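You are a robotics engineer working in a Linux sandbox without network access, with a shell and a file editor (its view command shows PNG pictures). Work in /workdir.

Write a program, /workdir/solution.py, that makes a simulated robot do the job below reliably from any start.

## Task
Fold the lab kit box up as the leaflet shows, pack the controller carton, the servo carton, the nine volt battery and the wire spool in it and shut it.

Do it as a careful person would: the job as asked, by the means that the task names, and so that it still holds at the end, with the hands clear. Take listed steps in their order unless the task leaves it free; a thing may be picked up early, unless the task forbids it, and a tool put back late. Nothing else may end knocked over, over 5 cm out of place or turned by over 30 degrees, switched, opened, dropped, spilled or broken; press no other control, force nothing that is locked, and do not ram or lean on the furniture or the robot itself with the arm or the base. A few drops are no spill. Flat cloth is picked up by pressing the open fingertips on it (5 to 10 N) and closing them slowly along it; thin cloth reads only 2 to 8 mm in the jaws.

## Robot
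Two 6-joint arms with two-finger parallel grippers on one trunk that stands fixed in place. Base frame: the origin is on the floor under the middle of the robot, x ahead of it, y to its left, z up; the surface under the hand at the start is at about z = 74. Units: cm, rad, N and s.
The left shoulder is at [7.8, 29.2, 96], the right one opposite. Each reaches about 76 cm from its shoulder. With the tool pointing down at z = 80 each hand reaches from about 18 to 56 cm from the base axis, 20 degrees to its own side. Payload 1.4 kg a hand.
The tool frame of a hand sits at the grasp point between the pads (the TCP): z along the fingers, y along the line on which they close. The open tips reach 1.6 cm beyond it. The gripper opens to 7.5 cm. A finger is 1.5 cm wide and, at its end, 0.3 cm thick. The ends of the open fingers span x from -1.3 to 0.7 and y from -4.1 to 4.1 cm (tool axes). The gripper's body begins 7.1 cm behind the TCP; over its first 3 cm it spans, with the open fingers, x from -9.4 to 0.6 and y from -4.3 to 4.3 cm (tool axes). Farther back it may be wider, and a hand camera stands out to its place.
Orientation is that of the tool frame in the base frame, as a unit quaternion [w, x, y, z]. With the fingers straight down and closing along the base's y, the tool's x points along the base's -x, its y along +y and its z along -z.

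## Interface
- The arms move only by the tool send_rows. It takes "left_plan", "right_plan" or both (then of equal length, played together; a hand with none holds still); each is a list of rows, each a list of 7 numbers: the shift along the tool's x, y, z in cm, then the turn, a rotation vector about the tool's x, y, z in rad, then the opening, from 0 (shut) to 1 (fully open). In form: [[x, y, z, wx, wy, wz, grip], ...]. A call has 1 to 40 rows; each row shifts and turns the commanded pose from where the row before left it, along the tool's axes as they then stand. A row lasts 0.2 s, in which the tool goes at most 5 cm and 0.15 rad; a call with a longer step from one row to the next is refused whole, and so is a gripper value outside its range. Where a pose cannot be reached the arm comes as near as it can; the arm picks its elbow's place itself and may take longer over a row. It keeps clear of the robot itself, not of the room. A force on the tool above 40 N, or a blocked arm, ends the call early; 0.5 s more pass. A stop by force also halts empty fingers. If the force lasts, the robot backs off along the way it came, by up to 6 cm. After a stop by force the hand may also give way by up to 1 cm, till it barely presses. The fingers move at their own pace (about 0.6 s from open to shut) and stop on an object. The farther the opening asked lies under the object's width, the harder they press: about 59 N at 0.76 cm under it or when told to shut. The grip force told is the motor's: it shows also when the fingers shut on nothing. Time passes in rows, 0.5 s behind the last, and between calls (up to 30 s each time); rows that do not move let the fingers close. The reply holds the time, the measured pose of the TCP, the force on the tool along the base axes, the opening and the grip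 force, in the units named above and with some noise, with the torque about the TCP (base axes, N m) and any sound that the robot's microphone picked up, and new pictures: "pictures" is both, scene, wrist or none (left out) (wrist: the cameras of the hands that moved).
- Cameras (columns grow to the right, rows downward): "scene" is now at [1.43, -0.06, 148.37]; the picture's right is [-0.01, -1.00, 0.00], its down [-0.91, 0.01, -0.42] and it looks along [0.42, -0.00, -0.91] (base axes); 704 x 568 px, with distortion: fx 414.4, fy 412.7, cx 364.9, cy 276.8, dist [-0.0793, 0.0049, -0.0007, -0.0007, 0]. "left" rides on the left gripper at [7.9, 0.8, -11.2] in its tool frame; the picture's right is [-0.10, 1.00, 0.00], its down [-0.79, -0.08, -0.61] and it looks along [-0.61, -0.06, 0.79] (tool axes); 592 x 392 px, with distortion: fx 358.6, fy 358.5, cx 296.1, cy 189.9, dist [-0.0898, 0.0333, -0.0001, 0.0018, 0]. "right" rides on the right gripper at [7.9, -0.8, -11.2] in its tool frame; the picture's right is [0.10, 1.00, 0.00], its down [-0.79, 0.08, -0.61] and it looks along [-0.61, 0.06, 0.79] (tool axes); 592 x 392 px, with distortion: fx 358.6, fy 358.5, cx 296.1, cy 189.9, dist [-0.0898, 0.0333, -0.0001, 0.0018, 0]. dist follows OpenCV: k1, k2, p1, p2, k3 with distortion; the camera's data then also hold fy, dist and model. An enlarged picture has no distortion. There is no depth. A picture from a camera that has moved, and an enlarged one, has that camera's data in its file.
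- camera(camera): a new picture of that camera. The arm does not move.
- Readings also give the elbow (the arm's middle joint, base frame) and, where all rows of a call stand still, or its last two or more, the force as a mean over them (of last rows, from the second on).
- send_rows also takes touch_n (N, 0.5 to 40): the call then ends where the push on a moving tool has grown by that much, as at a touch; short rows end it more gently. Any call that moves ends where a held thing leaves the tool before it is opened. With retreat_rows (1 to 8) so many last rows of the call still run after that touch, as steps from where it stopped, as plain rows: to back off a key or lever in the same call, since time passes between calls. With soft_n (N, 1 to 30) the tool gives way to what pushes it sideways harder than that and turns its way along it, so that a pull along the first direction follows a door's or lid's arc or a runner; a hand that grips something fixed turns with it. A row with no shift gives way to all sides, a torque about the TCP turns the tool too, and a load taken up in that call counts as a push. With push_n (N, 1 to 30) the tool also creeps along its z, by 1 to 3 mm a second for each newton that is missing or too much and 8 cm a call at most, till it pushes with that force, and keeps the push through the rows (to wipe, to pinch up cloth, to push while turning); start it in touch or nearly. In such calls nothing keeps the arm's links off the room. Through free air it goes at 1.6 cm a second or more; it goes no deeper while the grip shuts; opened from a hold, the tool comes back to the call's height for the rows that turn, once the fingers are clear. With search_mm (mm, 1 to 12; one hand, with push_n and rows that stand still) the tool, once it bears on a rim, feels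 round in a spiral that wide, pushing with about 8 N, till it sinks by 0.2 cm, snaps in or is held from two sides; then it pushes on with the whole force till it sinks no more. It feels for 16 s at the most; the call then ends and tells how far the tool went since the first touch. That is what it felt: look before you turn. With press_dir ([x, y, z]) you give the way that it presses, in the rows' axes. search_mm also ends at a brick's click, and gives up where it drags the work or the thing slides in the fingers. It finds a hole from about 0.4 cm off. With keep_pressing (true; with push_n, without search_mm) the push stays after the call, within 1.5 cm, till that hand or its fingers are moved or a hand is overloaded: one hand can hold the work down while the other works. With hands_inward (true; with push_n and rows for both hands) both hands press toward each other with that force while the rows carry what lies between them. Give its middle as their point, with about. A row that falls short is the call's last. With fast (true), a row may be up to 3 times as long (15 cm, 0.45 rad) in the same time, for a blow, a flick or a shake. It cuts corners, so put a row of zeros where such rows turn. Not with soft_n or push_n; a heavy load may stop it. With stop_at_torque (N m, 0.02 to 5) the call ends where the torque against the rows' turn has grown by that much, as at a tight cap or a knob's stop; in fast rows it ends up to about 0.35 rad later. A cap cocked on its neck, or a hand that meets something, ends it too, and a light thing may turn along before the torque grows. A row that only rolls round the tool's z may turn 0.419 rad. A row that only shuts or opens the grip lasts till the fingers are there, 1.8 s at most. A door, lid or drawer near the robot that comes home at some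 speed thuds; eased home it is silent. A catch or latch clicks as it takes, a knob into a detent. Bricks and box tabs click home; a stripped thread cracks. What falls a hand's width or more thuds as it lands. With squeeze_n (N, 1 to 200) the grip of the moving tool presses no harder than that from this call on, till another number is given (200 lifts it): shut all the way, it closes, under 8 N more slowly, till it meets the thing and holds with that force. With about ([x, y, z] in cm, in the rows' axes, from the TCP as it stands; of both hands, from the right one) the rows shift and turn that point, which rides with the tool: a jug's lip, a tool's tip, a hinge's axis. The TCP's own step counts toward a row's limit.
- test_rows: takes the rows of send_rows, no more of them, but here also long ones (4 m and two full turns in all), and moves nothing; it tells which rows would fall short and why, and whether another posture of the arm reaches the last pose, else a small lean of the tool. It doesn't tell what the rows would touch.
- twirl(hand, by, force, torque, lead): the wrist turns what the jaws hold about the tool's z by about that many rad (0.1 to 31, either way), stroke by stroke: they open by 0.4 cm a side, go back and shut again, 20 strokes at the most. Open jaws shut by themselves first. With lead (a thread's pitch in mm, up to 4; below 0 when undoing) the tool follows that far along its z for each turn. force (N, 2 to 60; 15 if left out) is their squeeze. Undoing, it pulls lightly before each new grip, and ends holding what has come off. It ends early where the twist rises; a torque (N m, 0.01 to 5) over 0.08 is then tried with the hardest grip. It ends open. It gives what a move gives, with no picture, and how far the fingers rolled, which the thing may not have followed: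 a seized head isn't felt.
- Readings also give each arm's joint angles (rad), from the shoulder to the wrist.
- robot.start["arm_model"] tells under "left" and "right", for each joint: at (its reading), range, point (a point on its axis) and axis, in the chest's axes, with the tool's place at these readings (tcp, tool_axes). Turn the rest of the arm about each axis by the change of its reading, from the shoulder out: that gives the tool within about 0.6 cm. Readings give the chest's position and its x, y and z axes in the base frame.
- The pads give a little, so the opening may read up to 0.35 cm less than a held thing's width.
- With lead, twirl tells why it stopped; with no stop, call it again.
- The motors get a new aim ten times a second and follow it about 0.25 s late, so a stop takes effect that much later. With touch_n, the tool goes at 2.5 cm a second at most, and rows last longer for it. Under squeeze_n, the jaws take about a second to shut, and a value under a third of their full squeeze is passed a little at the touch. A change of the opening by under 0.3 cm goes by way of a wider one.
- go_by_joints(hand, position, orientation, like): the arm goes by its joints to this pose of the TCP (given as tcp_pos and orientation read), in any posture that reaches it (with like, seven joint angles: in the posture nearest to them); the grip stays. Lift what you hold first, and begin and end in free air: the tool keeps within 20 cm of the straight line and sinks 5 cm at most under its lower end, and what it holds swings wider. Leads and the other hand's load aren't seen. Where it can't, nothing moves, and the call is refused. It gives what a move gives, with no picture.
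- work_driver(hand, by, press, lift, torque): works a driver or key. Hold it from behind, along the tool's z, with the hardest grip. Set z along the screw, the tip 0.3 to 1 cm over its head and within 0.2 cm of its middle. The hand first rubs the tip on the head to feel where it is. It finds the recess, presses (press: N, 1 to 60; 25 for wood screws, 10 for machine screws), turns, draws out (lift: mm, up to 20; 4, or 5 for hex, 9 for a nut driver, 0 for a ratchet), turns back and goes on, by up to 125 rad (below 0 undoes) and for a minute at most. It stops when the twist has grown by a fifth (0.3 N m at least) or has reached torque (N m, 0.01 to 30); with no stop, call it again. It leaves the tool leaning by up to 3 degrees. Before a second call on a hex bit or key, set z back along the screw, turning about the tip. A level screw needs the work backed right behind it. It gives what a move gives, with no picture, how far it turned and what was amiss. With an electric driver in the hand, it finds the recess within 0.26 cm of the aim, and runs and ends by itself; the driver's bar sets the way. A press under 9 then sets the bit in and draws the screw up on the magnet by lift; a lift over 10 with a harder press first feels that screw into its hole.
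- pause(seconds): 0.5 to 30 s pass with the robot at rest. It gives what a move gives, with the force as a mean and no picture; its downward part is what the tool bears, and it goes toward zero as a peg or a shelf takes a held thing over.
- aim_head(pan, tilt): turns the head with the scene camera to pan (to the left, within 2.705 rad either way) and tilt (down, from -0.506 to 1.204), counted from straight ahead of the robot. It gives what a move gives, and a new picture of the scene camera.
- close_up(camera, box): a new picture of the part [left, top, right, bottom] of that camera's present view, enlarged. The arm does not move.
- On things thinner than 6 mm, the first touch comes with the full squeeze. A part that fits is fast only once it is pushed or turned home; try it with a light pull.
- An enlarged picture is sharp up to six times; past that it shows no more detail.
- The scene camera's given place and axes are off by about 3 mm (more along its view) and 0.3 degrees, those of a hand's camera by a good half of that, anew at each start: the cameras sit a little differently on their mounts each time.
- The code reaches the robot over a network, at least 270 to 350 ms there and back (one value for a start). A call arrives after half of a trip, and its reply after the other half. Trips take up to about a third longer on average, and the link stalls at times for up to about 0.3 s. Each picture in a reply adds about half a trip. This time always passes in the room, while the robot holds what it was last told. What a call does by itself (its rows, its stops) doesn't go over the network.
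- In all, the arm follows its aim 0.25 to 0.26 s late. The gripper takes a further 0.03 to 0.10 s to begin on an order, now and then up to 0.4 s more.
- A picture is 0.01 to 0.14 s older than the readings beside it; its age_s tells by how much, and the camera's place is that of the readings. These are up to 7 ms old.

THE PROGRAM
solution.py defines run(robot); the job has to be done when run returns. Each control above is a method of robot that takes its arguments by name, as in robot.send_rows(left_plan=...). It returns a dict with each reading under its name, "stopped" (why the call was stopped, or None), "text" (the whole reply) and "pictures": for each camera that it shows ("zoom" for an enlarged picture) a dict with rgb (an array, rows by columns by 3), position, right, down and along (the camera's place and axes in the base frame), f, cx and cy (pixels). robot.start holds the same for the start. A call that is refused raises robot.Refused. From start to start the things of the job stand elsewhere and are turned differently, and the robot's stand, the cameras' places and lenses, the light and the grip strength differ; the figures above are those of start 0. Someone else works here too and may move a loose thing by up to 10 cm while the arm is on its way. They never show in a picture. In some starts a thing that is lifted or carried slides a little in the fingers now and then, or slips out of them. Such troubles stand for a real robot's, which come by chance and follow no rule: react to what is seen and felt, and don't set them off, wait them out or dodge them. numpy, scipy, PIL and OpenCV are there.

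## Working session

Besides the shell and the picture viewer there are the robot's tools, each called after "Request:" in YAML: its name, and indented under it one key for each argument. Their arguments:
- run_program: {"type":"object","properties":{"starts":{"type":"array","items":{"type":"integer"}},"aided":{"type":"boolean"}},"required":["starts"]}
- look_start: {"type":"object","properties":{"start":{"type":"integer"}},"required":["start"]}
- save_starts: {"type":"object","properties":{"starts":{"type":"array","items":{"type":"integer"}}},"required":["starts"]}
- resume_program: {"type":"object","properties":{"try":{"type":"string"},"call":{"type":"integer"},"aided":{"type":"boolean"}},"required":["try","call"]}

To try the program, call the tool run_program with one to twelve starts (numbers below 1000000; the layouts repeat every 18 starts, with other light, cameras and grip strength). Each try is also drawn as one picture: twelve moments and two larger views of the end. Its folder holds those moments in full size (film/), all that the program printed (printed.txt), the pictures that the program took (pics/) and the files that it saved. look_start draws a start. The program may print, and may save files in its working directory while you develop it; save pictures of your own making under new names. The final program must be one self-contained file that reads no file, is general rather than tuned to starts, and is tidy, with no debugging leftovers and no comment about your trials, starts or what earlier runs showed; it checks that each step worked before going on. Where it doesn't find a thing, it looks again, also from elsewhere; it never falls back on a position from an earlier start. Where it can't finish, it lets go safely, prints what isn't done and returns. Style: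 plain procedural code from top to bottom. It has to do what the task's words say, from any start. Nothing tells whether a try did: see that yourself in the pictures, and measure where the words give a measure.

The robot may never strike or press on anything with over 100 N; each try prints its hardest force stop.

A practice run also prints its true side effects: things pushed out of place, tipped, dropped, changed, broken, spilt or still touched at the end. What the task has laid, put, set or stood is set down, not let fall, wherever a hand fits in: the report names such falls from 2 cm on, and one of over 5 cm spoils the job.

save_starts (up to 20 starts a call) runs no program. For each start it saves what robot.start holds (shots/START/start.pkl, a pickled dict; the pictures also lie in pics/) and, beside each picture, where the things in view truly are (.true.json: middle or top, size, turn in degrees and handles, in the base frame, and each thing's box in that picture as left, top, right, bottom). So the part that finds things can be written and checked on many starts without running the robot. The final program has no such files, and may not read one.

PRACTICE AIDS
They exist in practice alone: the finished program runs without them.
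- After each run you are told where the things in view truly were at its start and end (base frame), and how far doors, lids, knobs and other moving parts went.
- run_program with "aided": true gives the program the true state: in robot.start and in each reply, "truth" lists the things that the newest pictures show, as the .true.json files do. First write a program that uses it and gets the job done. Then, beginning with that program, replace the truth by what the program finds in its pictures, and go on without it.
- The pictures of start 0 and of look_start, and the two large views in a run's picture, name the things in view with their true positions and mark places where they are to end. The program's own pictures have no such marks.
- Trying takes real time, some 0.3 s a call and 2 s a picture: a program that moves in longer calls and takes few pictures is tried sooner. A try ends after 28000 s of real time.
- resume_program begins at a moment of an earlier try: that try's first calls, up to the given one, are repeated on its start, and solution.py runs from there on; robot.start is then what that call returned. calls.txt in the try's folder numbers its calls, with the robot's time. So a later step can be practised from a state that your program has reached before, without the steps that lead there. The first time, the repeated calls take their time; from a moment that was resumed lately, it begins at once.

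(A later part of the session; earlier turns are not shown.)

```bash
cd /workdir/dev && cat kin.py && cat st2.py && diff e24.py <(cat st3.py pl.py) ; cat ../runs/042_start17/log.txt
```

```text
import numpy as np
from scipy.spatial.transform import Rotation as Rot
SIDE={'left':1,'right':-1}
LIM=np.array([[-2.58,3.02],[-1.536,2.06],[0.035,3.054],[-1.536,1.536],[0.035,3.107],[-2.06,2.06]])
def rot(axis,a):
    x,y,z=axis;c,s=np.cos(a),np.sin(a);C=1-c
    return np.array([[c+x*x*C,x*y*C-z*s,x*z*C+y*s],[x*y*C+z*s,c+y*y*C,y*z*C-x*s],[x*z*C-y*s,y*z*C+x*s,c+z*z*C]])
def fk(h,q):
    "points base, shoulder, elbow, j4, wrist, tcp; tool axes; joint axes"
    s=SIDE[h];b=np.array([6,30.*s,96]);R=rot((0,0,-s),q[0]);n=R[:,1].copy()
    sh=b+R@[2,0,0];R=R@rot((0,1,0),q[1]);el=sh+R@[0,0,26.4]
    R=R@rot((0,1,0),q[2]-np.pi/2);j4=el+R@[24.5,0,6]
    R=R@rot((0,1,0),q[3]-np.pi/2);w=j4+R@[0,0,-7.4];a5=s*R[:,0]
    R=R@rot((s,0,0),q[4]-np.pi/2);a6=s*R[:,2];R=R@rot((0,0,s),q[5])
    R=R@np.diag([-1.,1,-1])
    return np.array([b,sh,el,j4,w,w+R@[4.4,0,16.63]]),R,np.array([[0,0,-s],n,n,n,a5,a6])
def ik(h,p,R):
    "joint angles and margin to the nearest joint limit (rad)"
    s=SIDE[h];w=p-R@[4.4,0,16.63]-[6,30.*s,96]
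    yaw=np.arctan2(w[1],w[0]);M=rot((0,0,1),-yaw)@R@np.diag([-1.,1,-1])
    pitch=np.arctan2(M[0,2],M[2,2]);b=np.arcsin(np.clip(-M[1,2],-1,1));roll=np.arctan2(M[1,0],M[1,1])
    r=np.hypot(w[0],w[1])-2+7.4*np.sin(pitch);z=w[2]+7.4*np.cos(pitch)
    d=np.hypot(r,z);L=np.hypot(24.5,6)
    c=(d*d-26.4**2-L*L)/(2*26.4*L);bend=np.arccos(np.clip(c,-1,1))
    q2=np.arctan2(r,z)-np.arctan2(L*np.sin(bend),26.4+L*np.cos(bend))
    q3=bend-np.arctan2(24.5,6)+np.pi/2
    q=np.array([-s*yaw,q2,q3,pitch-q2-q3+np.pi*1.5-np.pi/2,np.pi/2+s*b,s*roll])
    m=min((q-LIM[:,0]).min(),(LIM[:,1]-q).min(),bend-0.25)
    return q,(m if abs(c)<1 else -0.25-(abs(c)-1))
Z=np.array([0,0,1.])
def lean(d,t):
    "turn that leans the hand's body by t degrees toward the level direction d"
    return rot(np.cross(Z,np.array(d,float)/np.linalg.norm(d)),np.radians(t))
def hold_down(o,p,R,F=20):
    move(**{o:[W(np.add(p,(0,0,8)),R,g=0)]+press(o,p,R,F)})
def let_up(o,p,R,z=9):
    return [W(p,R),W(np.add(p,(0,0,z)),R)]
def fold_flat(h,c,d,L,R0,o,hp,HR,over,k=1.,Fo=3.5,wait=30,tag=''):
    c=np.array(c,float);d=np.array(d,float);off=(.6*np.sign(np.round(-R0[2,0],2)),.25*np.sign(-R0[:,1]@d),1.6)
    def P(r,z,t,Fr=0,Fz=0,v=.5): return W(c+r*d+z*Z,lean(d,t)@R0,off,k*(-Fr*d+Fz*Z),g=0,v=v)
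    def arc(a,r,t,Fr,Ft,v=.4):
        x,n=cs(a);return P(r*x-.14*n,r*n+.14-.14*x,t,Fr*x+Ft*n,-Fr*n+Ft*x,v)
    move(**{h:[P(L+1.2,7,5,v=3),P(L+1.2,1.2,5,v=2),P(L+1.2,0,5,0,-2,.35),P(L,0,5,6,-3,.4)]},tag=tag+' in')
    move(**{h:[arc(0,L,5,13,-2),arc(3,L,5,13,1.5,.3),arc(15,L,5,13,4.5,.3),arc(26,L,5,13,5,.3),arc(40,L,5,12,5,.3)],o:[W(hp,HR,F=5*k*d-22*Z)]},hold=3,tag=tag+' lift')
    move(**{h:[arc(28,L+.3,5,0,0,1),P(L+1.3,1.2,10,v=1),P(L+1.1,.1,10,0,-1)],o:W(hp,HR,F=3*k*d-20*Z)},tag=tag+' out')
    move(**{h:[P(L-.2,.1,10,3,0,.5),arc(8,L-.3,15,7,2.5),arc(22,L-.4,25,7,4),P(L*.52,L*.47,25,6,0),arc(80,L-1.1,25,0,3.5,.6)]},tag=tag+' up')
    move(**{h:[arc(a,L-1.1,t,0,3.5,.7) for a,t in ((100,25),(120,20),(135,15)) if a<over]+[arc(over,L-1.1,10,0,Fo,.7)],o:W(hp,HR,F=-12*Z)},hold=wait,tag=tag+' over')
    move(**{h:[arc(a,L-1.1,t,0,0,1.2) for a,t in ((125,15),(100,20),(70,20)) if a<over]+[P(2,8,20,v=2)]},tag=tag+' rel')

def az(a): return frame([0,0,-1],[*cs(a),0])
def away(h): return A((30,36*SIDE[h],90),lean((0,SIDE[h],0),10)@az(180),v=4.5,j=True,g=0)
def shift(h,name,to):
    t=S['T'][name];p=np.array([*t['centre'][:2],74.25]);to=np.array([*to,74.25])
    R=max((az(t['yaw']+k) for k in (0,180)),key=lambda R:ik(h,p,R)[1])
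    move(**{h:[A(p+8*Z,R,g=1,j=True,v=4),A(p,R,v=1.5)]});move(**{h:[A(p,R,g=0)]},hold=4,tag='grip '+name,squeeze_n=25)
    move(**{h:[A(p+3*Z,R),A(to+3*Z,az(180)),A(to,az(180),v=1)]});move(**{h:[A(to,az(180),g=1)]*4+[A(to+8*Z,az(180))]},squeeze_n=200)
def drag(h,p,R,poses):
    p=np.array(p,float);out=np.array([np.sign(p[0])*.3,0,0])
    move(**{h:[W(p+out+6*Z,R,g=.4,j=True,v=4),W(p+out,R,v=1.2),W(p,R,g=0)]},hold=4,tag='take')
    for c,yaw in poses:
        S['box']=(np.array([*c,74.]),rz(yaw));move(**{h:W(p+.1*Z,R,v=1.2)},hold=2,tag='drag')
    move(**{h:[W(p,R,g=.35)]*4+[W(p+6*Z,R)]},tag='drop');rebox()
def ear(h,s,e,flip,skew,tilt,over=135,wait=20):
    c=np.array([9.65*s,7.31*e,0]);tag='lr'[s>0]+'fb'[e>0]+'e';M=lambda a:ry(3*s)@rz(s*e*a)
    R=lean((0,-e,0),tilt)@az(90*e*flip)
    def P(a,b,g,dz=0,v=1): return W(c+M(a)@(0,3.5*e,2.4)+dz*Z,M(b)@R,g=g,v=v)
    move(**{h:[dict(P(-3,skew,.45,6,4),j=True),P(-3,skew,.45,v=1.5),P(skew/2,skew,.2),P(skew/2,skew,.2),P(skew,skew,0)]},hold=3,tag=tag+' in')
    move(**{h:[P(a,a,0) for a in range(45,over+1,15)]},hold=wait,tag=tag)
    move(**{h:[P(a,a,0) for a in range(over-15,89,-15)]+[P(85,85,.3)]*3+[P(85,85,.3,6,2)]},tag=tag+' rel')
def front(h,R0,steps):
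    def P(v,z,t,F=(0,0),g=0,sp=.8): return W((0,v,z),lean((0,-1,0),t)@R0,(0,(3.75*g+.2*(g==0))*np.sign(R0[1,1]),1.6),(0,*F),g=g,v=sp)
    def arc(c,a,r,t,Fr,Ft,sp=.6): x,n=cs(a);return P(c-r*x-.14*n,r*n+.14-.14*x,t,(Fr*x+Ft*n,-Fr*n+Ft*x),0,sp)
    c=-7.65;L=11.15
    if 0 in steps:
        move(**{h:[dict(P(-20,7,5,sp=4),j=True),P(-20,1.2,5,sp=2),P(-20,0,5,(0,-2),sp=.35),P(-18.8,0,5,(5,-2.5),sp=.4)]},tag='in')
        move(**{h:[arc(c,0,L,5,7,-2),arc(c,3,L,5,7,.7,.3),arc(c,10,L,5,7,2,.4),arc(c,16,L-.1,25,6,2,.4),arc(c,20,L-.2,50,5,2,.4)]},tag='lean')
        move(**{h:[arc(c,30,L-1.2,50,3,2.5,.4),arc(c,47,L-1.8,45,0,2.5)]},hold=15,tag='45');tipzoom(h,TIP,'45',70)
        if ang('fw')[0]<15: return
        move(**{h:[arc(c,15,L-1.8,45,0,0,1.2),P(-20,2,30,sp=1.5),P(-20,2,0)]},tag='rel');mark('set')
    def edge(e,w,t,F,d,k=1.3):
        x,n=cs(e);c,m=cs(w);a,b=cs(min(e,100-t));return P(-7.65-5.32*c-5.8*x+k*cs(max(e,100-t))[0]-.15*n,.14+5.32*m+5.8*n-k*cs(max(e,100-t))[1]-.15*x*(e>100),t,np.multiply(F,cs(-d)),sp=.4)
    c=-12.9;L=4.5
    if 1 in steps:
        move(**{h:[P(-20,3,0),edge(28,18,0,0,0),edge(30,16,0,7,15),edge(42,14,0,9,20)]},tag='e40')
        move(**{h:[edge(60,14,-5,8,22)]},tag='e60')
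        move(**{h:[edge(80,14,-12,6,24),edge(100,14,-20,5.5,28)]},tag='e100')
        move(**{h:[edge(120,14,-20,5.5,38)]},tag='e120');snap('e120',(0,-8,0),60)
        if sum(ang('wt','iw'))<50: return
        move(**{h:[edge(140,12,-10,6,55)]},tag='e140')
        move(**{h:[edge(155,8,0,6,68),edge(168,4,5,6,80)]},hold=25,tag='e168');snap('e168',(0,-8,0),60)
        move(**{h:[edge(e,15,10,0,0) for e in (150,125,100)]+[P(-16,5,25,sp=2)]},tag='trel');mark('top')
    c=-7.65;L=5.75
    if 2 in steps:
        move(**{h:[P(-15,1,25,sp=2),P(-15,.15,35,(0,-1),sp=.35),P(-13,.15,35,(3,0),sp=.4)]},tag='w in')
        move(**{h:[arc(c,10,L-.8,40,4,3,.4),arc(c,25,L-1.2,45,3,4.5,.4)]},tag='w25')
        move(**{h:[arc(c,45,L-1.4,45,2,4.5,.4)]},tag='w45');snap('w45',(0,-8,0),60)
        if ang('fw')[0]<25: return
        move(**{h:[arc(c,65,L-1.5,40,1,5,.4),arc(c,86,L-1.7,25,0,5,.4)]},hold=25,tag='w86');snap('w86',(0,-8,0),60)
        move(**{h:[arc(c,50,4,40,0,0),P(-13,4,40,sp=1.5),P(-14,9,35,sp=2)]},tag='wrel');mark('wall')
    def a2(w,a,t,F,r=4.3,gap=None):
        a=a+w-90;x,n=cs(a);c,k=cs(w);v=-7.65-5.32*c+.67*a/180+r*n+.15*x;z=.14+5.32*k+r*x+.15*n
        return P(v,z,t,F,min(.9,(v+7.8+3.5*c)/cs(t)[0]/7.5 if gap is None else gap/7.5))
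    if 3 in steps:
        move(**{h:[P(-9,11,30,g=.75,sp=2)]*3+[a2(55,100,30,(0,0),gap=5.6)]},tag='over')
        move(**{h:[a2(65,112,25,(1,-1),gap=5.2),a2(80,115,15,(3,-2),gap=4.8)]},tag='r115');snap('r115',(0,-5,0),60)
        move(**{h:[a2(82,125,8,(3,-3)),a2(84,135,0,(3,-3))]},tag='r135');snap('r135',(0,-5,0),60)
        if sum(ang('wt','iw'))<120: return
        move(**{h:[a2(85,145,0,(3,-3)),a2(86,155,0,(3,-3)),a2(87,165,0,(3,-3))]},tag='r165');snap('r165',(0,-5,0),60)
        move(**{h:[a2(89,172,0,(3,-2)),a2(90,180,0,(3,-2)),P(-7.1,1.2,0,(3,-2),.07)]},hold=8,tag='home');snap('home',(0,-5,0),60)
        move(**{h:[P(-6,1.4,0,g=.35)]*3+[P(-6,8,0,g=.35,sp=2)]},tag='free');return True
HR=lean((.3,1,0),28)@az(10);hp=np.array((0,3,.28));WR=lean((.4,1,0),28)@az(0);WP=np.array((1.2,-10,.28))
def front2(h,R0):
    def P(v,z,t,F=(0,0),g=0,sp=.8): return W((0,v,z),lean((0,-1,0),t)@R0,(0,(3.75*g+.2*(g==0))*np.sign(R0[1,1]),1.6),(0,*F),g=g,v=sp)
    def arc(a,r,t,Fr,Ft,sp=.6): x,n=cs(a);return P(-7.65-r*x-.14*n,r*n+.14-.14*x,t,(Fr*x+Ft*n,-Fr*n+Ft*x),0,sp)
    L=11.15
    move(**{h:[dict(P(-20,7,5,sp=4),j=True),P(-20,1.2,5,sp=2),P(-20,0,5,(0,-2),sp=.35),P(-18.8,0,5,(5,-2.5),sp=.4)]},tag='in')
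    move(**{h:[arc(0,L,5,7,-2),arc(3,L,5,7,.7,.3),arc(10,L,5,7,2,.4),arc(16,L-.1,25,6,2,.4),arc(20,L-.2,50,5,2,.4)]},tag='lean')
    move(**{h:[arc(30,L-1.2,50,3,2.5,.4),arc(47,L-1.8,45,0,2.5),arc(65,L-2.5,35,0,2.5),arc(80,L-3,35,0,2.5)]},tag='80');mark('f80')
    return ang('fw')[0]>50
def roll(h,R0):
    def P(v,z,t,F=(0,0),g=0,sp=.6): return W((0,v,z),lean((0,-1,0),t)@R0,(0,3.75*g*np.sign(R0[1,1]),1.6),(0,*F),g=g,v=sp)
    def a2(a,t,F,r=4.4,gap=None):
        x,n=cs(a);v=-7.65+.67*a/180+r*n+.15*x;z=5.45+r*x+.15*n
        return P(v,z,t,F,min(.85,(v+7.9)/cs(t)[0]/7.5 if gap is None else gap/7.5))
    move(**{h:[P(-9,7.9,35,(2,0),g) for g in (0,.1,.2,.3,.4,.5,.6,.7,.8)]},tag='open')
    move(**{h:[a2(0,35,(2,0),3.6,gap=6),a2(10,35,(4,-.5),4.1,gap=6),a2(45,35,(4.5,-4),gap=6)]},tag='r45')
    move(**{h:[a2(70,30,(2.5,-5),gap=6),a2(90,25,(1,-5.5))]},tag='r90');snap('r90',(0,-5,0),60)
    move(**{h:[a2(100,20,(1,-5.5)),a2(110,15,(1,-5.5))]},tag='r110')
    move(**{h:[a2(120,10,(1.5,-5.5)),a2(130,5,(2,-5))]},tag='r130');snap('r130',(0,-5,0),60)
    if sum(ang('wt','iw'))<110: return
    move(**{h:[a2(140,0,(2,-5)),a2(150,0,(2,-4)),a2(160,0,(2,-3))]},tag='r160');snap('r160',(0,-5,0),60)
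    move(**{h:[a2(170,0,(2,-2)),a2(180,0,(2,-2)),P(-7.1,1.2,0,(2,-2),.07)]},hold=8,tag='home');snap('home',(0,-5,0),60)
    move(**{h:[P(-6,1.4,0,g=.35)]*3+[P(-6,8,0,g=.35,sp=2)]},tag='free');return True
59c59
<     for F in (10,15): r=move(**{h:W((u,-7.2,5.6),R,F=(0,0,-F))},hold=2,tag='F%d'%F)
---
>     for F in (10,16,24): r=move(**{h:W((u,-7.2,5.6),R,F=(0,0,-F))},hold=2,tag='F%d'%F)
133,137d132
< def run(robot):
<     robot=init(robot);truth(robot.start);rebox()
<     if DRY: hold_down('right',hp,HR,20);front('left','right',az(0));move(right=let_up('right',hp,HR)+[away('right')])
<     anchor();seat('left',0)
<     lidwork();close()
anchor [-0.23 -0.06 -0.44] 460.2
anchor [-0.15  0.15 -0.35] 461.2
   >> seat heard: click, click
seat l (0.1,-7.5,5.5) e(0.1,-0.3,-0.1) F(0,-1,6) g0.0 | (37.1,3.9,74.1) -180  wt 80.7 iw 98.4
F10 l (0.1,-7.5,5.4) e(0.1,-0.3,-0.2) F(-0,-1,14) g0.0 | (37.1,3.9,74.1) -180  
F15 l (0.1,-7.5,5.3) e(0.1,-0.3,-0.3) F(-2,-0,16) g0.0 | (37.1,3.9,74.1) -180  wt 88.9 iw 90.3
off l (0.1,-7.2,9.0) e(0.1,-0.0,0.0) F(2,-1,-1) g0.0 | (37.1,3.9,74.2) -180  
take l (0.0,-7.1,3.5) e(0.0,0.2,-0.0) F(2,-1,2) g0.9 | (37.1,3.7,74.2) -180  iw 91.7
drag l (-0.0,-7.1,3.6) e(-0.0,0.2,-0.0) F(-2,2,-0) g0.9 | (35.1,5.8,74.2) -145  
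drop l (0.2,-7.4,9.5) e(0.2,-0.1,0.0) F(-0,-0,-2) g3.0 | (35.1,5.8,74.2) -145  wt 87.8
rlw 1.0410702859193441 right [-4.   16.    0.28] (-1, 12, 0, -40, 24, 0)
rlw in r (13.4,22.1,-0.1) e(-0.3,0.3,-0.1) F(12,-0,6) g6.9 | (35.1,5.8,74.2) -145  
rlw lift l (-3.8,15.5,-0.0) e(0.2,-0.5,-0.3) F(-3,-3,18) g0.0 r (6.7,23.8,4.6) e(-5.7,2.0,1.2) F(-3,2,-2) g6.8 | (35.0,5.6,74.2) -144  
rlw out l (-4.2,15.6,0.2) e(-0.2,-0.4,-0.1) F(-1,1,13) g0.0 r (14.2,21.8,2.5) e(0.1,0.0,0.1) F(1,-2,2) g3.4 | (35.0,5.6,74.2) -144  
rlw up r (7.0,22.9,5.0) e(-2.9,1.1,1.6) F(4,-1,1) g3.4 | (35.0,5.6,74.2) -144  
rlw over r (5.3,22.5,1.2) e(-0.9,0.7,-0.5) F(3,-1,0) g3.4 | (35.0,5.6,74.2) -144  
rlw rel r (11.3,21.9,8.0) e(0.1,0.1,0.0) F(-2,1,-2) g3.4 | (35.0,5.6,74.2) -144  
take l (-0.1,-7.3,3.3) e(-0.1,-0.0,-0.2) F(1,-0,2) g0.9 | (35.1,5.5,74.2) -144  iw 92.9
drag l (-0.0,-7.5,3.6) e(-0.0,-0.2,0.0) F(3,-0,-0) g0.9 | (39.6,6.0,74.4) 165 1 
drop l (0.1,-7.6,9.5) e(0.1,-0.3,0.0) F(1,1,-2) g3.0 | (39.6,6.0,74.2) 165  wt 86.5
llw 1.6333333333333333 right [ 4.   16.    0.28] (-1, -22, 0, -40, 24, -75)
llw in r (-12.9,22.0,-0.2) e(0.8,0.2,-0.2) F(-12,0,2) g6.8 | (39.6,6.0,74.2) 165  
llw lift l (4.3,15.4,0.2) e(0.3,-0.6,-0.1) F(5,-1,21) g0.0 r (-4.8,23.5,2.6) e(7.6,1.7,-0.9) F(4,1,1) g6.7 | (39.6,5.9,74.2) 165  
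llw out l (4.6,15.6,0.3) e(0.6,-0.4,-0.0) F(1,-1,15) g0.0 r (-14.1,21.8,2.6) e(-0.0,-0.0,0.1) F(6,2,0) g3.4 | (39.6,5.9,74.2) 165  
llw up r (-6.7,22.2,3.8) e(3.3,0.4,0.4) F(-6,-1,-1) g3.4 | (39.6,5.9,74.2) 165  
llw over r (-4.3,22.5,0.7) e(1.9,0.7,-1.0) F(-2,-1,-2) g3.4 | (39.6,5.9,74.2) 165  
llw rel r (-11.2,21.9,7.9) e(0.0,0.1,-0.1) F(2,1,-2) g3.4 | (39.6,5.9,74.2) 165  
lf 1.5158052655425962 right [ 0.   15.5   0.28] (-1, 0, 0, 0, 24, 75)
lf in r (-0.1,31.3,-0.1) e(-0.1,-0.6,-0.1) F(4,14,3) g6.9 | (39.7,5.9,74.2) 165  
lf lift l (0.8,15.2,0.0) e(0.8,-0.3,-0.3) F(1,-4,21) g0.0 r (-1.4,25.5,4.3) e(-1.4,-5.0,0.8) F(-1,-1,-2) g6.8 | (39.7,5.9,74.2) 165  
lf out l (0.6,15.0,0.1) e(0.6,-0.5,-0.2) F(1,-0,16) g0.0 r (-0.1,32.3,2.5) e(-0.1,0.0,-0.0) F(-0,-1,2) g3.4 | (39.7,5.9,74.2) 165  
lf up r (-0.8,25.8,4.6) e(-0.8,-2.2,1.1) F(-2,0,-2) g3.4 | (39.7,5.9,74.2) 165  
lf over r (-0.4,23.5,1.2) e(-0.4,-0.7,-0.5) F(1,2,0) g3.4 | (39.7,5.9,74.2) 165  
lf rel r (-0.0,29.2,8.0) e(-0.0,-0.1,0.0) F(1,-1,-3) g3.4 | (39.7,5.9,74.2) 165  
  [1 lid] t=610 (39.7,5.8,74.2) 165  
MARK lid 182
flap r (0.1,27.2,2.4) e(0.1,-0.1,-0.1) F(-0,0,2) g0.0 | (39.7,5.8,74.1) 165  
lift r (0.1,22.2,14.1) e(0.1,-0.1,-0.1) F(3,5,-0) g0.0 | (39.7,5.8,74.1) 165  
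around r (-0.1,29.9,1.4) e(-0.1,-0.1,-0.1) F(1,-1,2) g0.0 | (39.7,5.8,74.1) 165  
up r (-0.1,8.1,18.8) e(-0.1,-0.6,0.4) F(4,3,-1) g0.0 | (39.7,5.8,74.1) 165  
  [2 up] t=638 (39.7,5.8,74.1) 165  
114 r (2.8,2.1,17.5) e(-0.2,-0.7,0.2) F(2,4,-1) g0.0 | (39.7,5.8,74.1) 165  
off l (0.1,-11.0,10.1) e(0.1,0.0,0.1) F(5,3,-0) g0.0 | (39.7,5.8,74.1) 165  
  [3 off] t=646 (39.7,5.8,74.1) 165  
158 r (3.0,-0.3,8.8) e(-0.0,0.2,-0.4) F(-0,-0,2) g0.0 | (39.7,5.8,74.1) 165  
  [4 158] t=649 (39.7,5.8,74.1) 165  
tuck l (-1.9,-5.3,8.0) e(0.1,0.5,-0.2) F(-7,-3,-2) g0.0 | (39.7,5.8,74.1) 165  
170 l (-2.1,-5.9,6.5) e(-0.1,0.4,0.1) F(7,4,1) g0.0 r (3.2,-0.5,6.4) e(0.2,0.7,-1.0) F(2,4,2) g0.0 | (39.7,5.8,74.1) 165  
  [5 170] t=655 (39.7,5.8,74.1) 165  
179 r (3.3,-1.2,4.0) e(0.3,1.7,-2.1) F(3,4,1) g0.0 | (39.7,5.8,74.1) 165  
180 r (3.7,-0.4,1.2) e(0.7,3.9,-4.7) F(2,4,0) g0.0 | (39.7,5.8,74.1) 165  
  [6 180] t=662 (39.7,5.8,74.1) 165  
  [7 shut] t=668 (39.7,5.8,74.1) 165  
MARK shut 202
```

```bash
cd /workdir/dev && cat vis0.py cal0.py && diff e17.py st2.py | head -60; diff e23.py st3.py | head -60
```

```text
import numpy as np,cv2,pickle,glob,sys
from kin import *
from scipy.ndimage import map_coordinates as mc
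np.set_printoptions(precision=2,suppress=True,linewidth=200)
def proj(p,P):
    d=np.asarray(P,float)-p['position'];z=d@p['along'];x=d@p['right']/z;y=d@p['down']/z
    if 'dist' in p:
        k1,k2,p1,p2,k3=p['dist'];r2=np.minimum(x*x+y*y,2);k=1+k1*r2+k2*r2*r2
        x,y=x*k+2*p1*x*y+p2*(r2+2*x*x),y*k+p1*(r2+2*y*y)+2*p2*x*y
    return np.where((z>1)[...,None],np.stack([p['f']*x+p['cx'],p.get('fy',p['f'])*y+p['cy']],-1),-1e4)
CH=[[(0,-18.8),(3.55,-18.8)],[(3.75,-19.13),(6.95,-19.13)],[(7.15,-18.8),(9.1,-18.8),(9.36,-14)],[(10.2,-13.38),(13.85,-13.38),(14.8,-11.5),(14.8,-7.6)],[(14.97,-7.3),(14.97,7.3)],[(14.8,7.6),(14.8,11.5),(13.85,13.38),(12,13.38)],[(11.85,15.3),(12.9,16.9),(13.74,18.55),(13.74,25),(9.6,26.64)],[(8.62,27.6),(7.59,31.92),(0,31.92)]]
def outline(step=.5):
    P=[];N=[]
    for c in CH:
        for a,b in zip(c,c[1:]):
            a,b=np.array(a,float),np.array(b,float);L=np.linalg.norm(b-a);n=max(1,int(L/step));t=(b-a)/L
            for f in (np.arange(n)+.5)/n:
                for s in (1,-1):
                    p=a+f*(b-a);P.append([s*p[0],p[1],.28]);N.append([s*t[1],-t[0],0])
    return np.array(P),np.array(N)
OP,ON=outline()
def cardness(rgb):
    f=cv2.GaussianBlur(rgb.astype(np.float32),(0,0),.7)+2;c=np.log(f[...,0]/f[...,2]);g=f.mean(2)
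    dark=cv2.morphologyEx((g<80).astype(np.uint8),cv2.MORPH_OPEN,np.ones((5,5)));dark=cv2.dilate(dark,np.ones((5,5)))>0
    v=c[~dark];lo,hi=np.percentile(v,[10,70])
    for _ in range(8): t=(lo+hi)/2;lo,hi=np.median(v[v<t]),np.median(v[v>=t])
    C=np.clip((c-lo)/(hi-lo),0,1);gc=np.median(g[(C>.8)&~dark]);C*=np.clip((g/gc-.4)/.35,0,1)
    return C,dark
def sample(I,uv,c=0): return mc(I,[uv[...,1],uv[...,0]],order=1,cval=c)
def fit(pic,o,R,free=range(6),prior=(1,1,1,.07,.07,.07),show=None):
    "rigid correction (about the camera) of the model"
    C,dark=cardness(pic['rgb']);bad=dark.astype(np.float32);c0=np.array(pic['position']);pic={k:np.array(v) for k,v in pic.items() if k in('position','right','down','along','f','fy','cx','cy','dist')}
    P=o+OP@R.T;N=ON@R.T
    def T(x,P): return c0+x[:3]+(P-c0)@Rot.from_rotvec(x[3:]).as_matrix().T
    a,b=proj(pic,P-.7*N),proj(pic,P+.7*N);Cb=np.where(dark,0,C-.5)
    best=max(((sample(Cb,a+(i,j)).sum()-sample(Cb,b+(i,j)).sum(),i,j) for i in range(-48,49,4) for j in range(-48,49,4)))
    x=np.r_[0,0,0,(best[1]*pic['down']-best[2]*pic['right'])/pic['f']]
    for rad in (16,12,8,6,4,3,3):
        uv=proj(pic,T(x,P));t=proj(pic,T(x,P+.05*np.cross(R[:,2],N)))-uv;n=np.c_[t[:,1],-t[:,0]];n/=np.linalg.norm(n,axis=1)[:,None]+1e-9
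        n*=np.sign(((proj(pic,T(x,P+.05*N))-uv)*n).sum(1))[:,None]
        s=np.arange(-rad-2,rad+2.1,.5);Q=uv[:,None]+s[:,None]*n[:,None];V=sample(C,Q);M=sample(bad,Q,1)>.1
        G=np.where(M[:,:-8]|M[:,8:],0,V[:,:-8]-V[:,8:]);k=G.argmax(1);ok=G.max(1)>.55
        d=s[k]+np.array([np.trapezoid((v[i:i+9]-v[i+8])/max(.1,v[i]-v[i+8]),dx=.5) for v,i in zip(V,k)])
        J=np.stack([((proj(pic,T(x+1e-4*e,P))-uv)*n).sum(1)/1e-4 for e in np.eye(6)],1)[ok];d=d[ok];dx=np.zeros(6)
        for it in range(6):
            w=1/(1+((d-J@dx)/(rad/4))**2);H=(J.T*w)@J/4+np.diag(1/np.array(prior)**2);dx=np.linalg.solve(H,(J.T*w)@d/4-x/np.array(prior)**2)
        x=x+dx
    if show:
        im=cv2.resize(pic_rgb[0],None,fx=2,fy=2)
        for u,k in zip(proj(pic,T(x,P)),ok): cv2.circle(im,(int(2*u[0]+.5),int(2*u[1]+.5)),1,(0,255,0) if k else (255,0,0),-1)
        cv2.imwrite(show,im[...,::-1])
    return x,H,ok.sum(),np.median(abs(d-J@dx))
pic_rgb=[None]
if __name__=='__main__':
  for run in sys.argv[1:]:
    out=[]
    for f in sorted(glob.glob('../runs/%s/p??_[lr]*.pkl'%run)):
        pic=pickle.load(open(f,'rb'));h=f.split('_')[-1][:-4];b=[t for t in pic['reply']['truth'] if t['name']=='lab kit box'][0];pic_rgb[0]=pic['rgb']
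        x,H,n,res=fit(pic,np.array([*b['centre'][:2],74.]),rot((0,0,1),np.radians(b['yaw'])),show='/tmp/f%s.png'%f.split('/')[-1][1:3])
        r=pic['last'];c0=np.array(pic['position']);Q=Rot.from_rotvec(x[3:]).as_matrix();p=np.array(r[h+'_tcp_pos'])
        tp=c0+Q.T@(p-c0-x[:3]);q=np.delete(r[h+'_joint angles'],2);R=Rot.from_quat(r[h+'_orientation'],scalar_first=True).as_matrix()
        sd=np.sqrt(np.diag(np.linalg.inv(H)))
        print(h[0],q,'dp',tp-p,'dw(tool)',np.degrees(-R.T@x[3:]),n,'%.2f'%res,'sd %.2f'%np.linalg.norm(sd[:3]))
        out.append((h,q,p,R,c0,x,H))
    pickle.dump(out,open('/tmp/cal_%s.pkl'%run,'wb'))
from vis0 import *
for run in ('015_start17','015_start1'):
  out=pickle.load(open('/tmp/cal_%s.pkl'%run,'rb'))
  for h in SIDE:
    O=[o for o in out if o[0]==h];rows=[];ql=None
    for _,q,p,R,c0,x,H in O:
        P,_,A=fk(h,q);piv=P[[0,1,2,3,4,4]]
        Jq=np.r_[np.cross(A,c0-piv).T,A.T]       # camera twist per joint offset
        sg=np.zeros(6) if ql is None else np.sign(q-ql);ql=q
        grav=sum(m*np.cross(A,c-piv)[:,2]*(np.arange(6)<=k) for m,c,k in((1.5,(P[1]+P[2])/2,1),(1,(P[2]+P[3])/2,2),(.4,P[3],3),(.4,P[4],4),(.7,P[4]+R@[0,0,6],5)))*-.098
        rows.append((Jq,np.kron(np.eye(2),R),Jq*sg,Jq*grav,np.r_[np.eye(3),np.zeros((3,3))],-x,H,p-c0))
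    for name,use,sd in(('off',[0],[.03]),('off+cam',[0,1],[.03,[.15]*3+[.003]*3]),('+back',[0,1,2],[.03,[.15]*3+[.003]*3,.005]),('+grav+T',[0,1,2,3,4],[.03,[.15]*3+[.003]*3,.005,.003,.1])):
        X=[np.hstack([r[k] for k in use]) for r in rows];pr=np.concatenate([np.ones(rows[0][k].shape[1])*s for k,s in zip(use,sd)])
        Hs=[np.linalg.inv(np.linalg.inv(r[6])/16+np.diag([.03]*3+[.001]*3)**2) for r in rows]
        b=np.linalg.solve(sum(x.T@H@x for x,H in zip(X,Hs))+np.diag(pr**-2.),sum(x.T@H@r[5] for x,H,r in zip(X,Hs,rows)))
        E=np.array([r[5]-x@b for x,r in zip(X,rows)]);dp=np.array([e[:3]+np.cross(e[3:],r[7]) for e,r in zip(E,rows)])
        print(run,h[0],name,'rms',dp.std(0),np.degrees(E[:,3:]).std(0),'off',np.degrees(b[:6]))
        if name=='+grav+T':print('     cam',b[6:9],np.degrees(b[9:12]),'back',np.degrees(b[12:18]),'grav',b[18:24]*1e3,b[24:])
105,126d104
< def run(robot):
<     robot=init(robot);truth(robot.start)
<     for s,h,o in ((1,'right','left'),(-1,'left','right')):
<         Rh=lean((-s,0,0),22)@D;ph=np.array((-3.5*s,0,.28));d=np.array([s,0,0])
<         move(**{o:W(ph+9*Z,Rh,g=0),h:W((13*s,0,9),D,g=0)});hold_down(o,ph,Rh,12)
<         def arc(a,t,F,b=0): x,n=cs(a);X,N=cs(a+b);return W((9.65+4.2*x+.14*n)*d+(.14+4.2*n-.14*x)*Z,lean(d,t)@D,(0,.25*s,1.6),F*(-N*d+X*Z),v=.7)
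<         move(**{h:[arc(70,20,0),arc(100,25,2),arc(120,20,3),arc(137,10,4)]},tag='137')
<         for F,a in ((9,142),(14,146),(19,149)): move(**{h:arc(a,10,F,10)},hold=4 if F<19 else 35,tag='F%d'%F)
<         move(**{h:[arc(135,10,0),arc(100,20,0),arc(70,20,0),W((12*s,0,9),D)]},tag='rel')
<         move(**{o:let_up(o,ph,Rh)});rebox()
<     S['T'].setdefault('nvb',dict(centre=[34.3,-15.4],yaw=24));S['T'].setdefault('ws',dict(centre=[43.7,-24.8],yaw=0))
<     shift('right','nvb',(28,-43));shift('right','ws',(38,-43));move(right=away('right'))
<     drag('left',(-9.65,-3,2.6),rx(15)@D,[((38,4),-135),((37,4),-180)]);mark('turned')
<     Rh=lean((.3,1,0),22)@az(20);ph=np.array((0,10.5,.28));hold_down('right',ph,Rh,15)
<     ear('left',-1,-1,1,0,0,150);ear('left',1,-1,-1,20,0,150)
<     move(right=let_up('right',ph,Rh));rebox()
<     HL=lean((.3,-1,0),22)@az(-20);hl=np.array((0,-11,.28));move(right=away('right'),left=W(hl+9*Z,HL,g=0,j=True));hold_down('left',hl,HL,15)
<     ear('right',-1,1,1,0,0,150);ear('right',1,1,-1,20,0,150)
<     move(left=let_up('left',hl,HL));rebox();snap('ears',half=75);mark('ears')
<     move(left=away('left'),right=W(hp+9*Z,HR,g=0,j=True));hold_down('right',hp,HR,23)
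<     if not front2('left',az(0)) or not roll('left',az(0)): return
<     move(right=let_up('right',hp,HR));rebox();move(right=away('right'),left=away('left'));snap('front',half=75);mark('front')
31c31
<     move(**{h:[arc(2,L,t,Fr,.25*Ft,.3),arc(10,L,t,Fr,.7*Ft,.35),arc(22,L,t+2,Fr,Ft),arc(35,L,t+5,Fr,Ft),arc(48,L,t+9,.9*Fr,.9*Ft)],o:[W(hp,HR,F=.4*Fr*E.d-20*Z)]},hold=10,tag=tag+' lift')
---
>     move(**{h:[arc(2,L,t,Fr,.25*Ft,.3),arc(10,L,t,Fr,.7*Ft,.35),arc(22,L,t+2,Fr,Ft),arc(35,L,t+5,Fr,Ft),arc(48,L,t+9,.9*Fr,.9*Ft)],o:[W(hp,HR,F=.4*Fr*E.d-17*Z)]},hold=10,tag=tag+' lift')
35c35
<     move(**{h:[arc(33,L,14,1,0,.8,g=.9),arc(28,L+1.5,18,0,0,.8,g=.9)]+[arc(28,L+1.5,20,0,0,g=g) for g in (.8,.7,.6,.5,.45)]+[arc(27,L+.9,25,0,0,.8,up=1.2)],o:W(hp,HR,F=-15*Z)},tag=tag+' out')
---
>     move(**{h:[arc(33,L,14,1,0,.8,g=.9),arc(28,L+1.5,18,0,0,.8,g=.9)]+[arc(28,L+1.5,20,0,0,g=g) for g in (.8,.7,.6,.5,.45)]+[arc(27,L+.9,25,0,0,.8,up=1.2)],o:W(hp,HR,F=-12*Z)},tag=tag+' out')
43c43
<     move(**{h:[arc(33,L,14,0,0,1,g=.9),arc(30,L+1.5,18,0,0,1,g=.9),P(L+1.5,8,25,v=2,g=.9),P(L+2.5,8,25,g=0,v=.7),P(L+2.5,1.5,45,g=0,v=2)],o:W(hp,HR,F=-15*Z)},tag='out')
---
>     move(**{h:[arc(33,L,14,0,0,1,g=.9),arc(30,L+1.5,18,0,0,1,g=.9),P(L+1.5,8,25,v=2,g=.9),P(L+2.5,8,25,g=0,v=.7),P(L+2.5,1.5,45,g=0,v=2)],o:W(hp,HR,F=-12*Z)},tag='out')
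55,56d54
<     for F in (6,10,15): move(**{h:P(-6.85,1.3,0,(0,-F),.11)},hold=3,tag='F%d'%F)
<     snap('home',(0,-5,0),60)
57a56,60
> def seat(h,u):
>     R=az(55)
>     move(**{h:[W((u,-7.2,8),R,g=0,j=True),W((u,-7.2,6.3),R),W((u,-7.2,5.6),R,F=(0,0,-4),v=.4)]},tag='seat')
>     for F in (10,16,24): r=move(**{h:W((u,-7.2,5.6),R,F=(0,0,-F))},hold=2,tag='F%d'%F)
>     move(**{h:[W((u,-7.2,5.6),R),W((u,-7.2,9),R)]},tag='off')
67c70
<     move(**{h:away(h)});hold_down(o,p,R,20);rebox()
---
>     move(**{h:away(h)});hold_down(o,p,R,17);rebox()
70,71c73,74
<     drag('left',(0,-7.3,3.5),az(0),[((37,13),-155)])
<     s=1;planned((9.19*s,21.8,0),(s,0,0),4.55,[(-4*s,21,.28),(-3*s,17,.28),(-3*s,25,.28)],8,19,'rlw');move(right=away('right'))
---
>     drag('left',(0,-7.3,3.5),az(0),[((35,6),-145)])
>     s=1;planned((9.19*s,21.8,0),(s,0,0),4.55,[(-4.5*s,21,.28),(-4*s,16,.28),(-4*s,25,.28)],8,19,'rlw');move(right=away('right'))
73c76
<     s=-1;planned((9.19*s,21.8,0),(s,0,0),4.55,[(-4*s,21,.28),(-3*s,17,.28),(-3*s,25,.28)],8,19,'llw')
---
>     s=-1;planned((9.19*s,21.8,0),(s,0,0),4.55,[(-4.5*s,21,.28),(-4*s,16,.28),(-4*s,25,.28)],8,19,'llw')
83c86
<         x,n=cs(a);X,N=cs(a+b);return W((0,7.65+r*x+.4*n,z+r*n-.4*x),lean(V,t)@R0,F=(0,-F*N,F*X),v=v)
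---
>         x,n=cs(a);X,N=cs(a+b);return W((3*(z>1),7.65+r*x+.4*n,z+r*n-.4*x),lean(V,t)@R0,F=(0,-F*N,F*X),v=v)
86,91c89,94
<     move(left=[W(p,HL),W(p+13*(-HL[:,2]),HL),W((0,-11,10),lean((0,-1,0),50)@R0)],tag='off');snap('off',(0,3,5),90)
<     move(right=[U(130,12,30,1.5,5.46),U(145,11,25,1.5,5.46),U(158,10,20,1.5,5.46)],tag='158');snap('158',(0,0,5),70)
<     T=lean((0,-1,0),50)@R0
<     move(left=[W((0,-9,8.2),T),W((0,-5.8,8.2),T,F=(0,1,0),v=.6)],tag='tuck')
<     move(right=U(170,10,20,2,5.46,.4),left=W((0,-6.3,6.4),T,F=(0,1,0)),tag='170');snap('170',(0,0,5),70)
<     move(left=[W((0,-10,7.5),T),away('left')]);move(right=[U(179,11,20,4,5.46,.4)],tag='179');move(right=[U(180,12,20,10,5.46,.4)],hold=3,tag='180');snap('180',(0,0,5),70)
---
>     move(left=[W(p,HL),W(p+13*(-HL[:,2]),HL),W((0,-11,10),lean((0,-1,0),55)@R0)],tag='off');snap('off',(0,3,5),90)
>     move(right=[U(130,12,30,1.5,5.46),U(145,10.5,30,1.5,5.46),U(158,9,30,1.5,5.46)],tag='158');snap('158',(0,0,5),70)
>     T=lean((0,-1,0),55)@R0
>     move(left=[W((-2,-9,8.2),T),W((-2,-5.8,8.2),T,F=(0,1,0),v=.6)],tag='tuck')
>     move(right=U(170,9,30,2,5.46,.4),left=W((-2,-6.3,6.4),T,F=(0,1,0)),tag='170');snap('170',(0,0,5),70)
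>     move(left=[W((-2,-10,7.5),T),away('left')]);move(right=[U(179,10.5,25,4,5.46,.4)],tag='179');move(right=[U(180,12,20,10,5.46,.4)],hold=3,tag='180');snap('180',(0,0,5),70)
93,144d95
< def ease(h,w):
<     "how far inside the arm's limits a waypoint lies (1 = enough), and the arm's spheres"
<     q,m=qof(h,w)
<     if m<0: return m*10,None
<     qc=q+(jac(h,q,w['p']).T@w['F'])*(1/KP+FLEX);P,R,_=fk(h,qc);b=balls(h,q)
<     strain=(15-np.linalg.norm(P[-1]+R@w['o']-w['p']))/2
```

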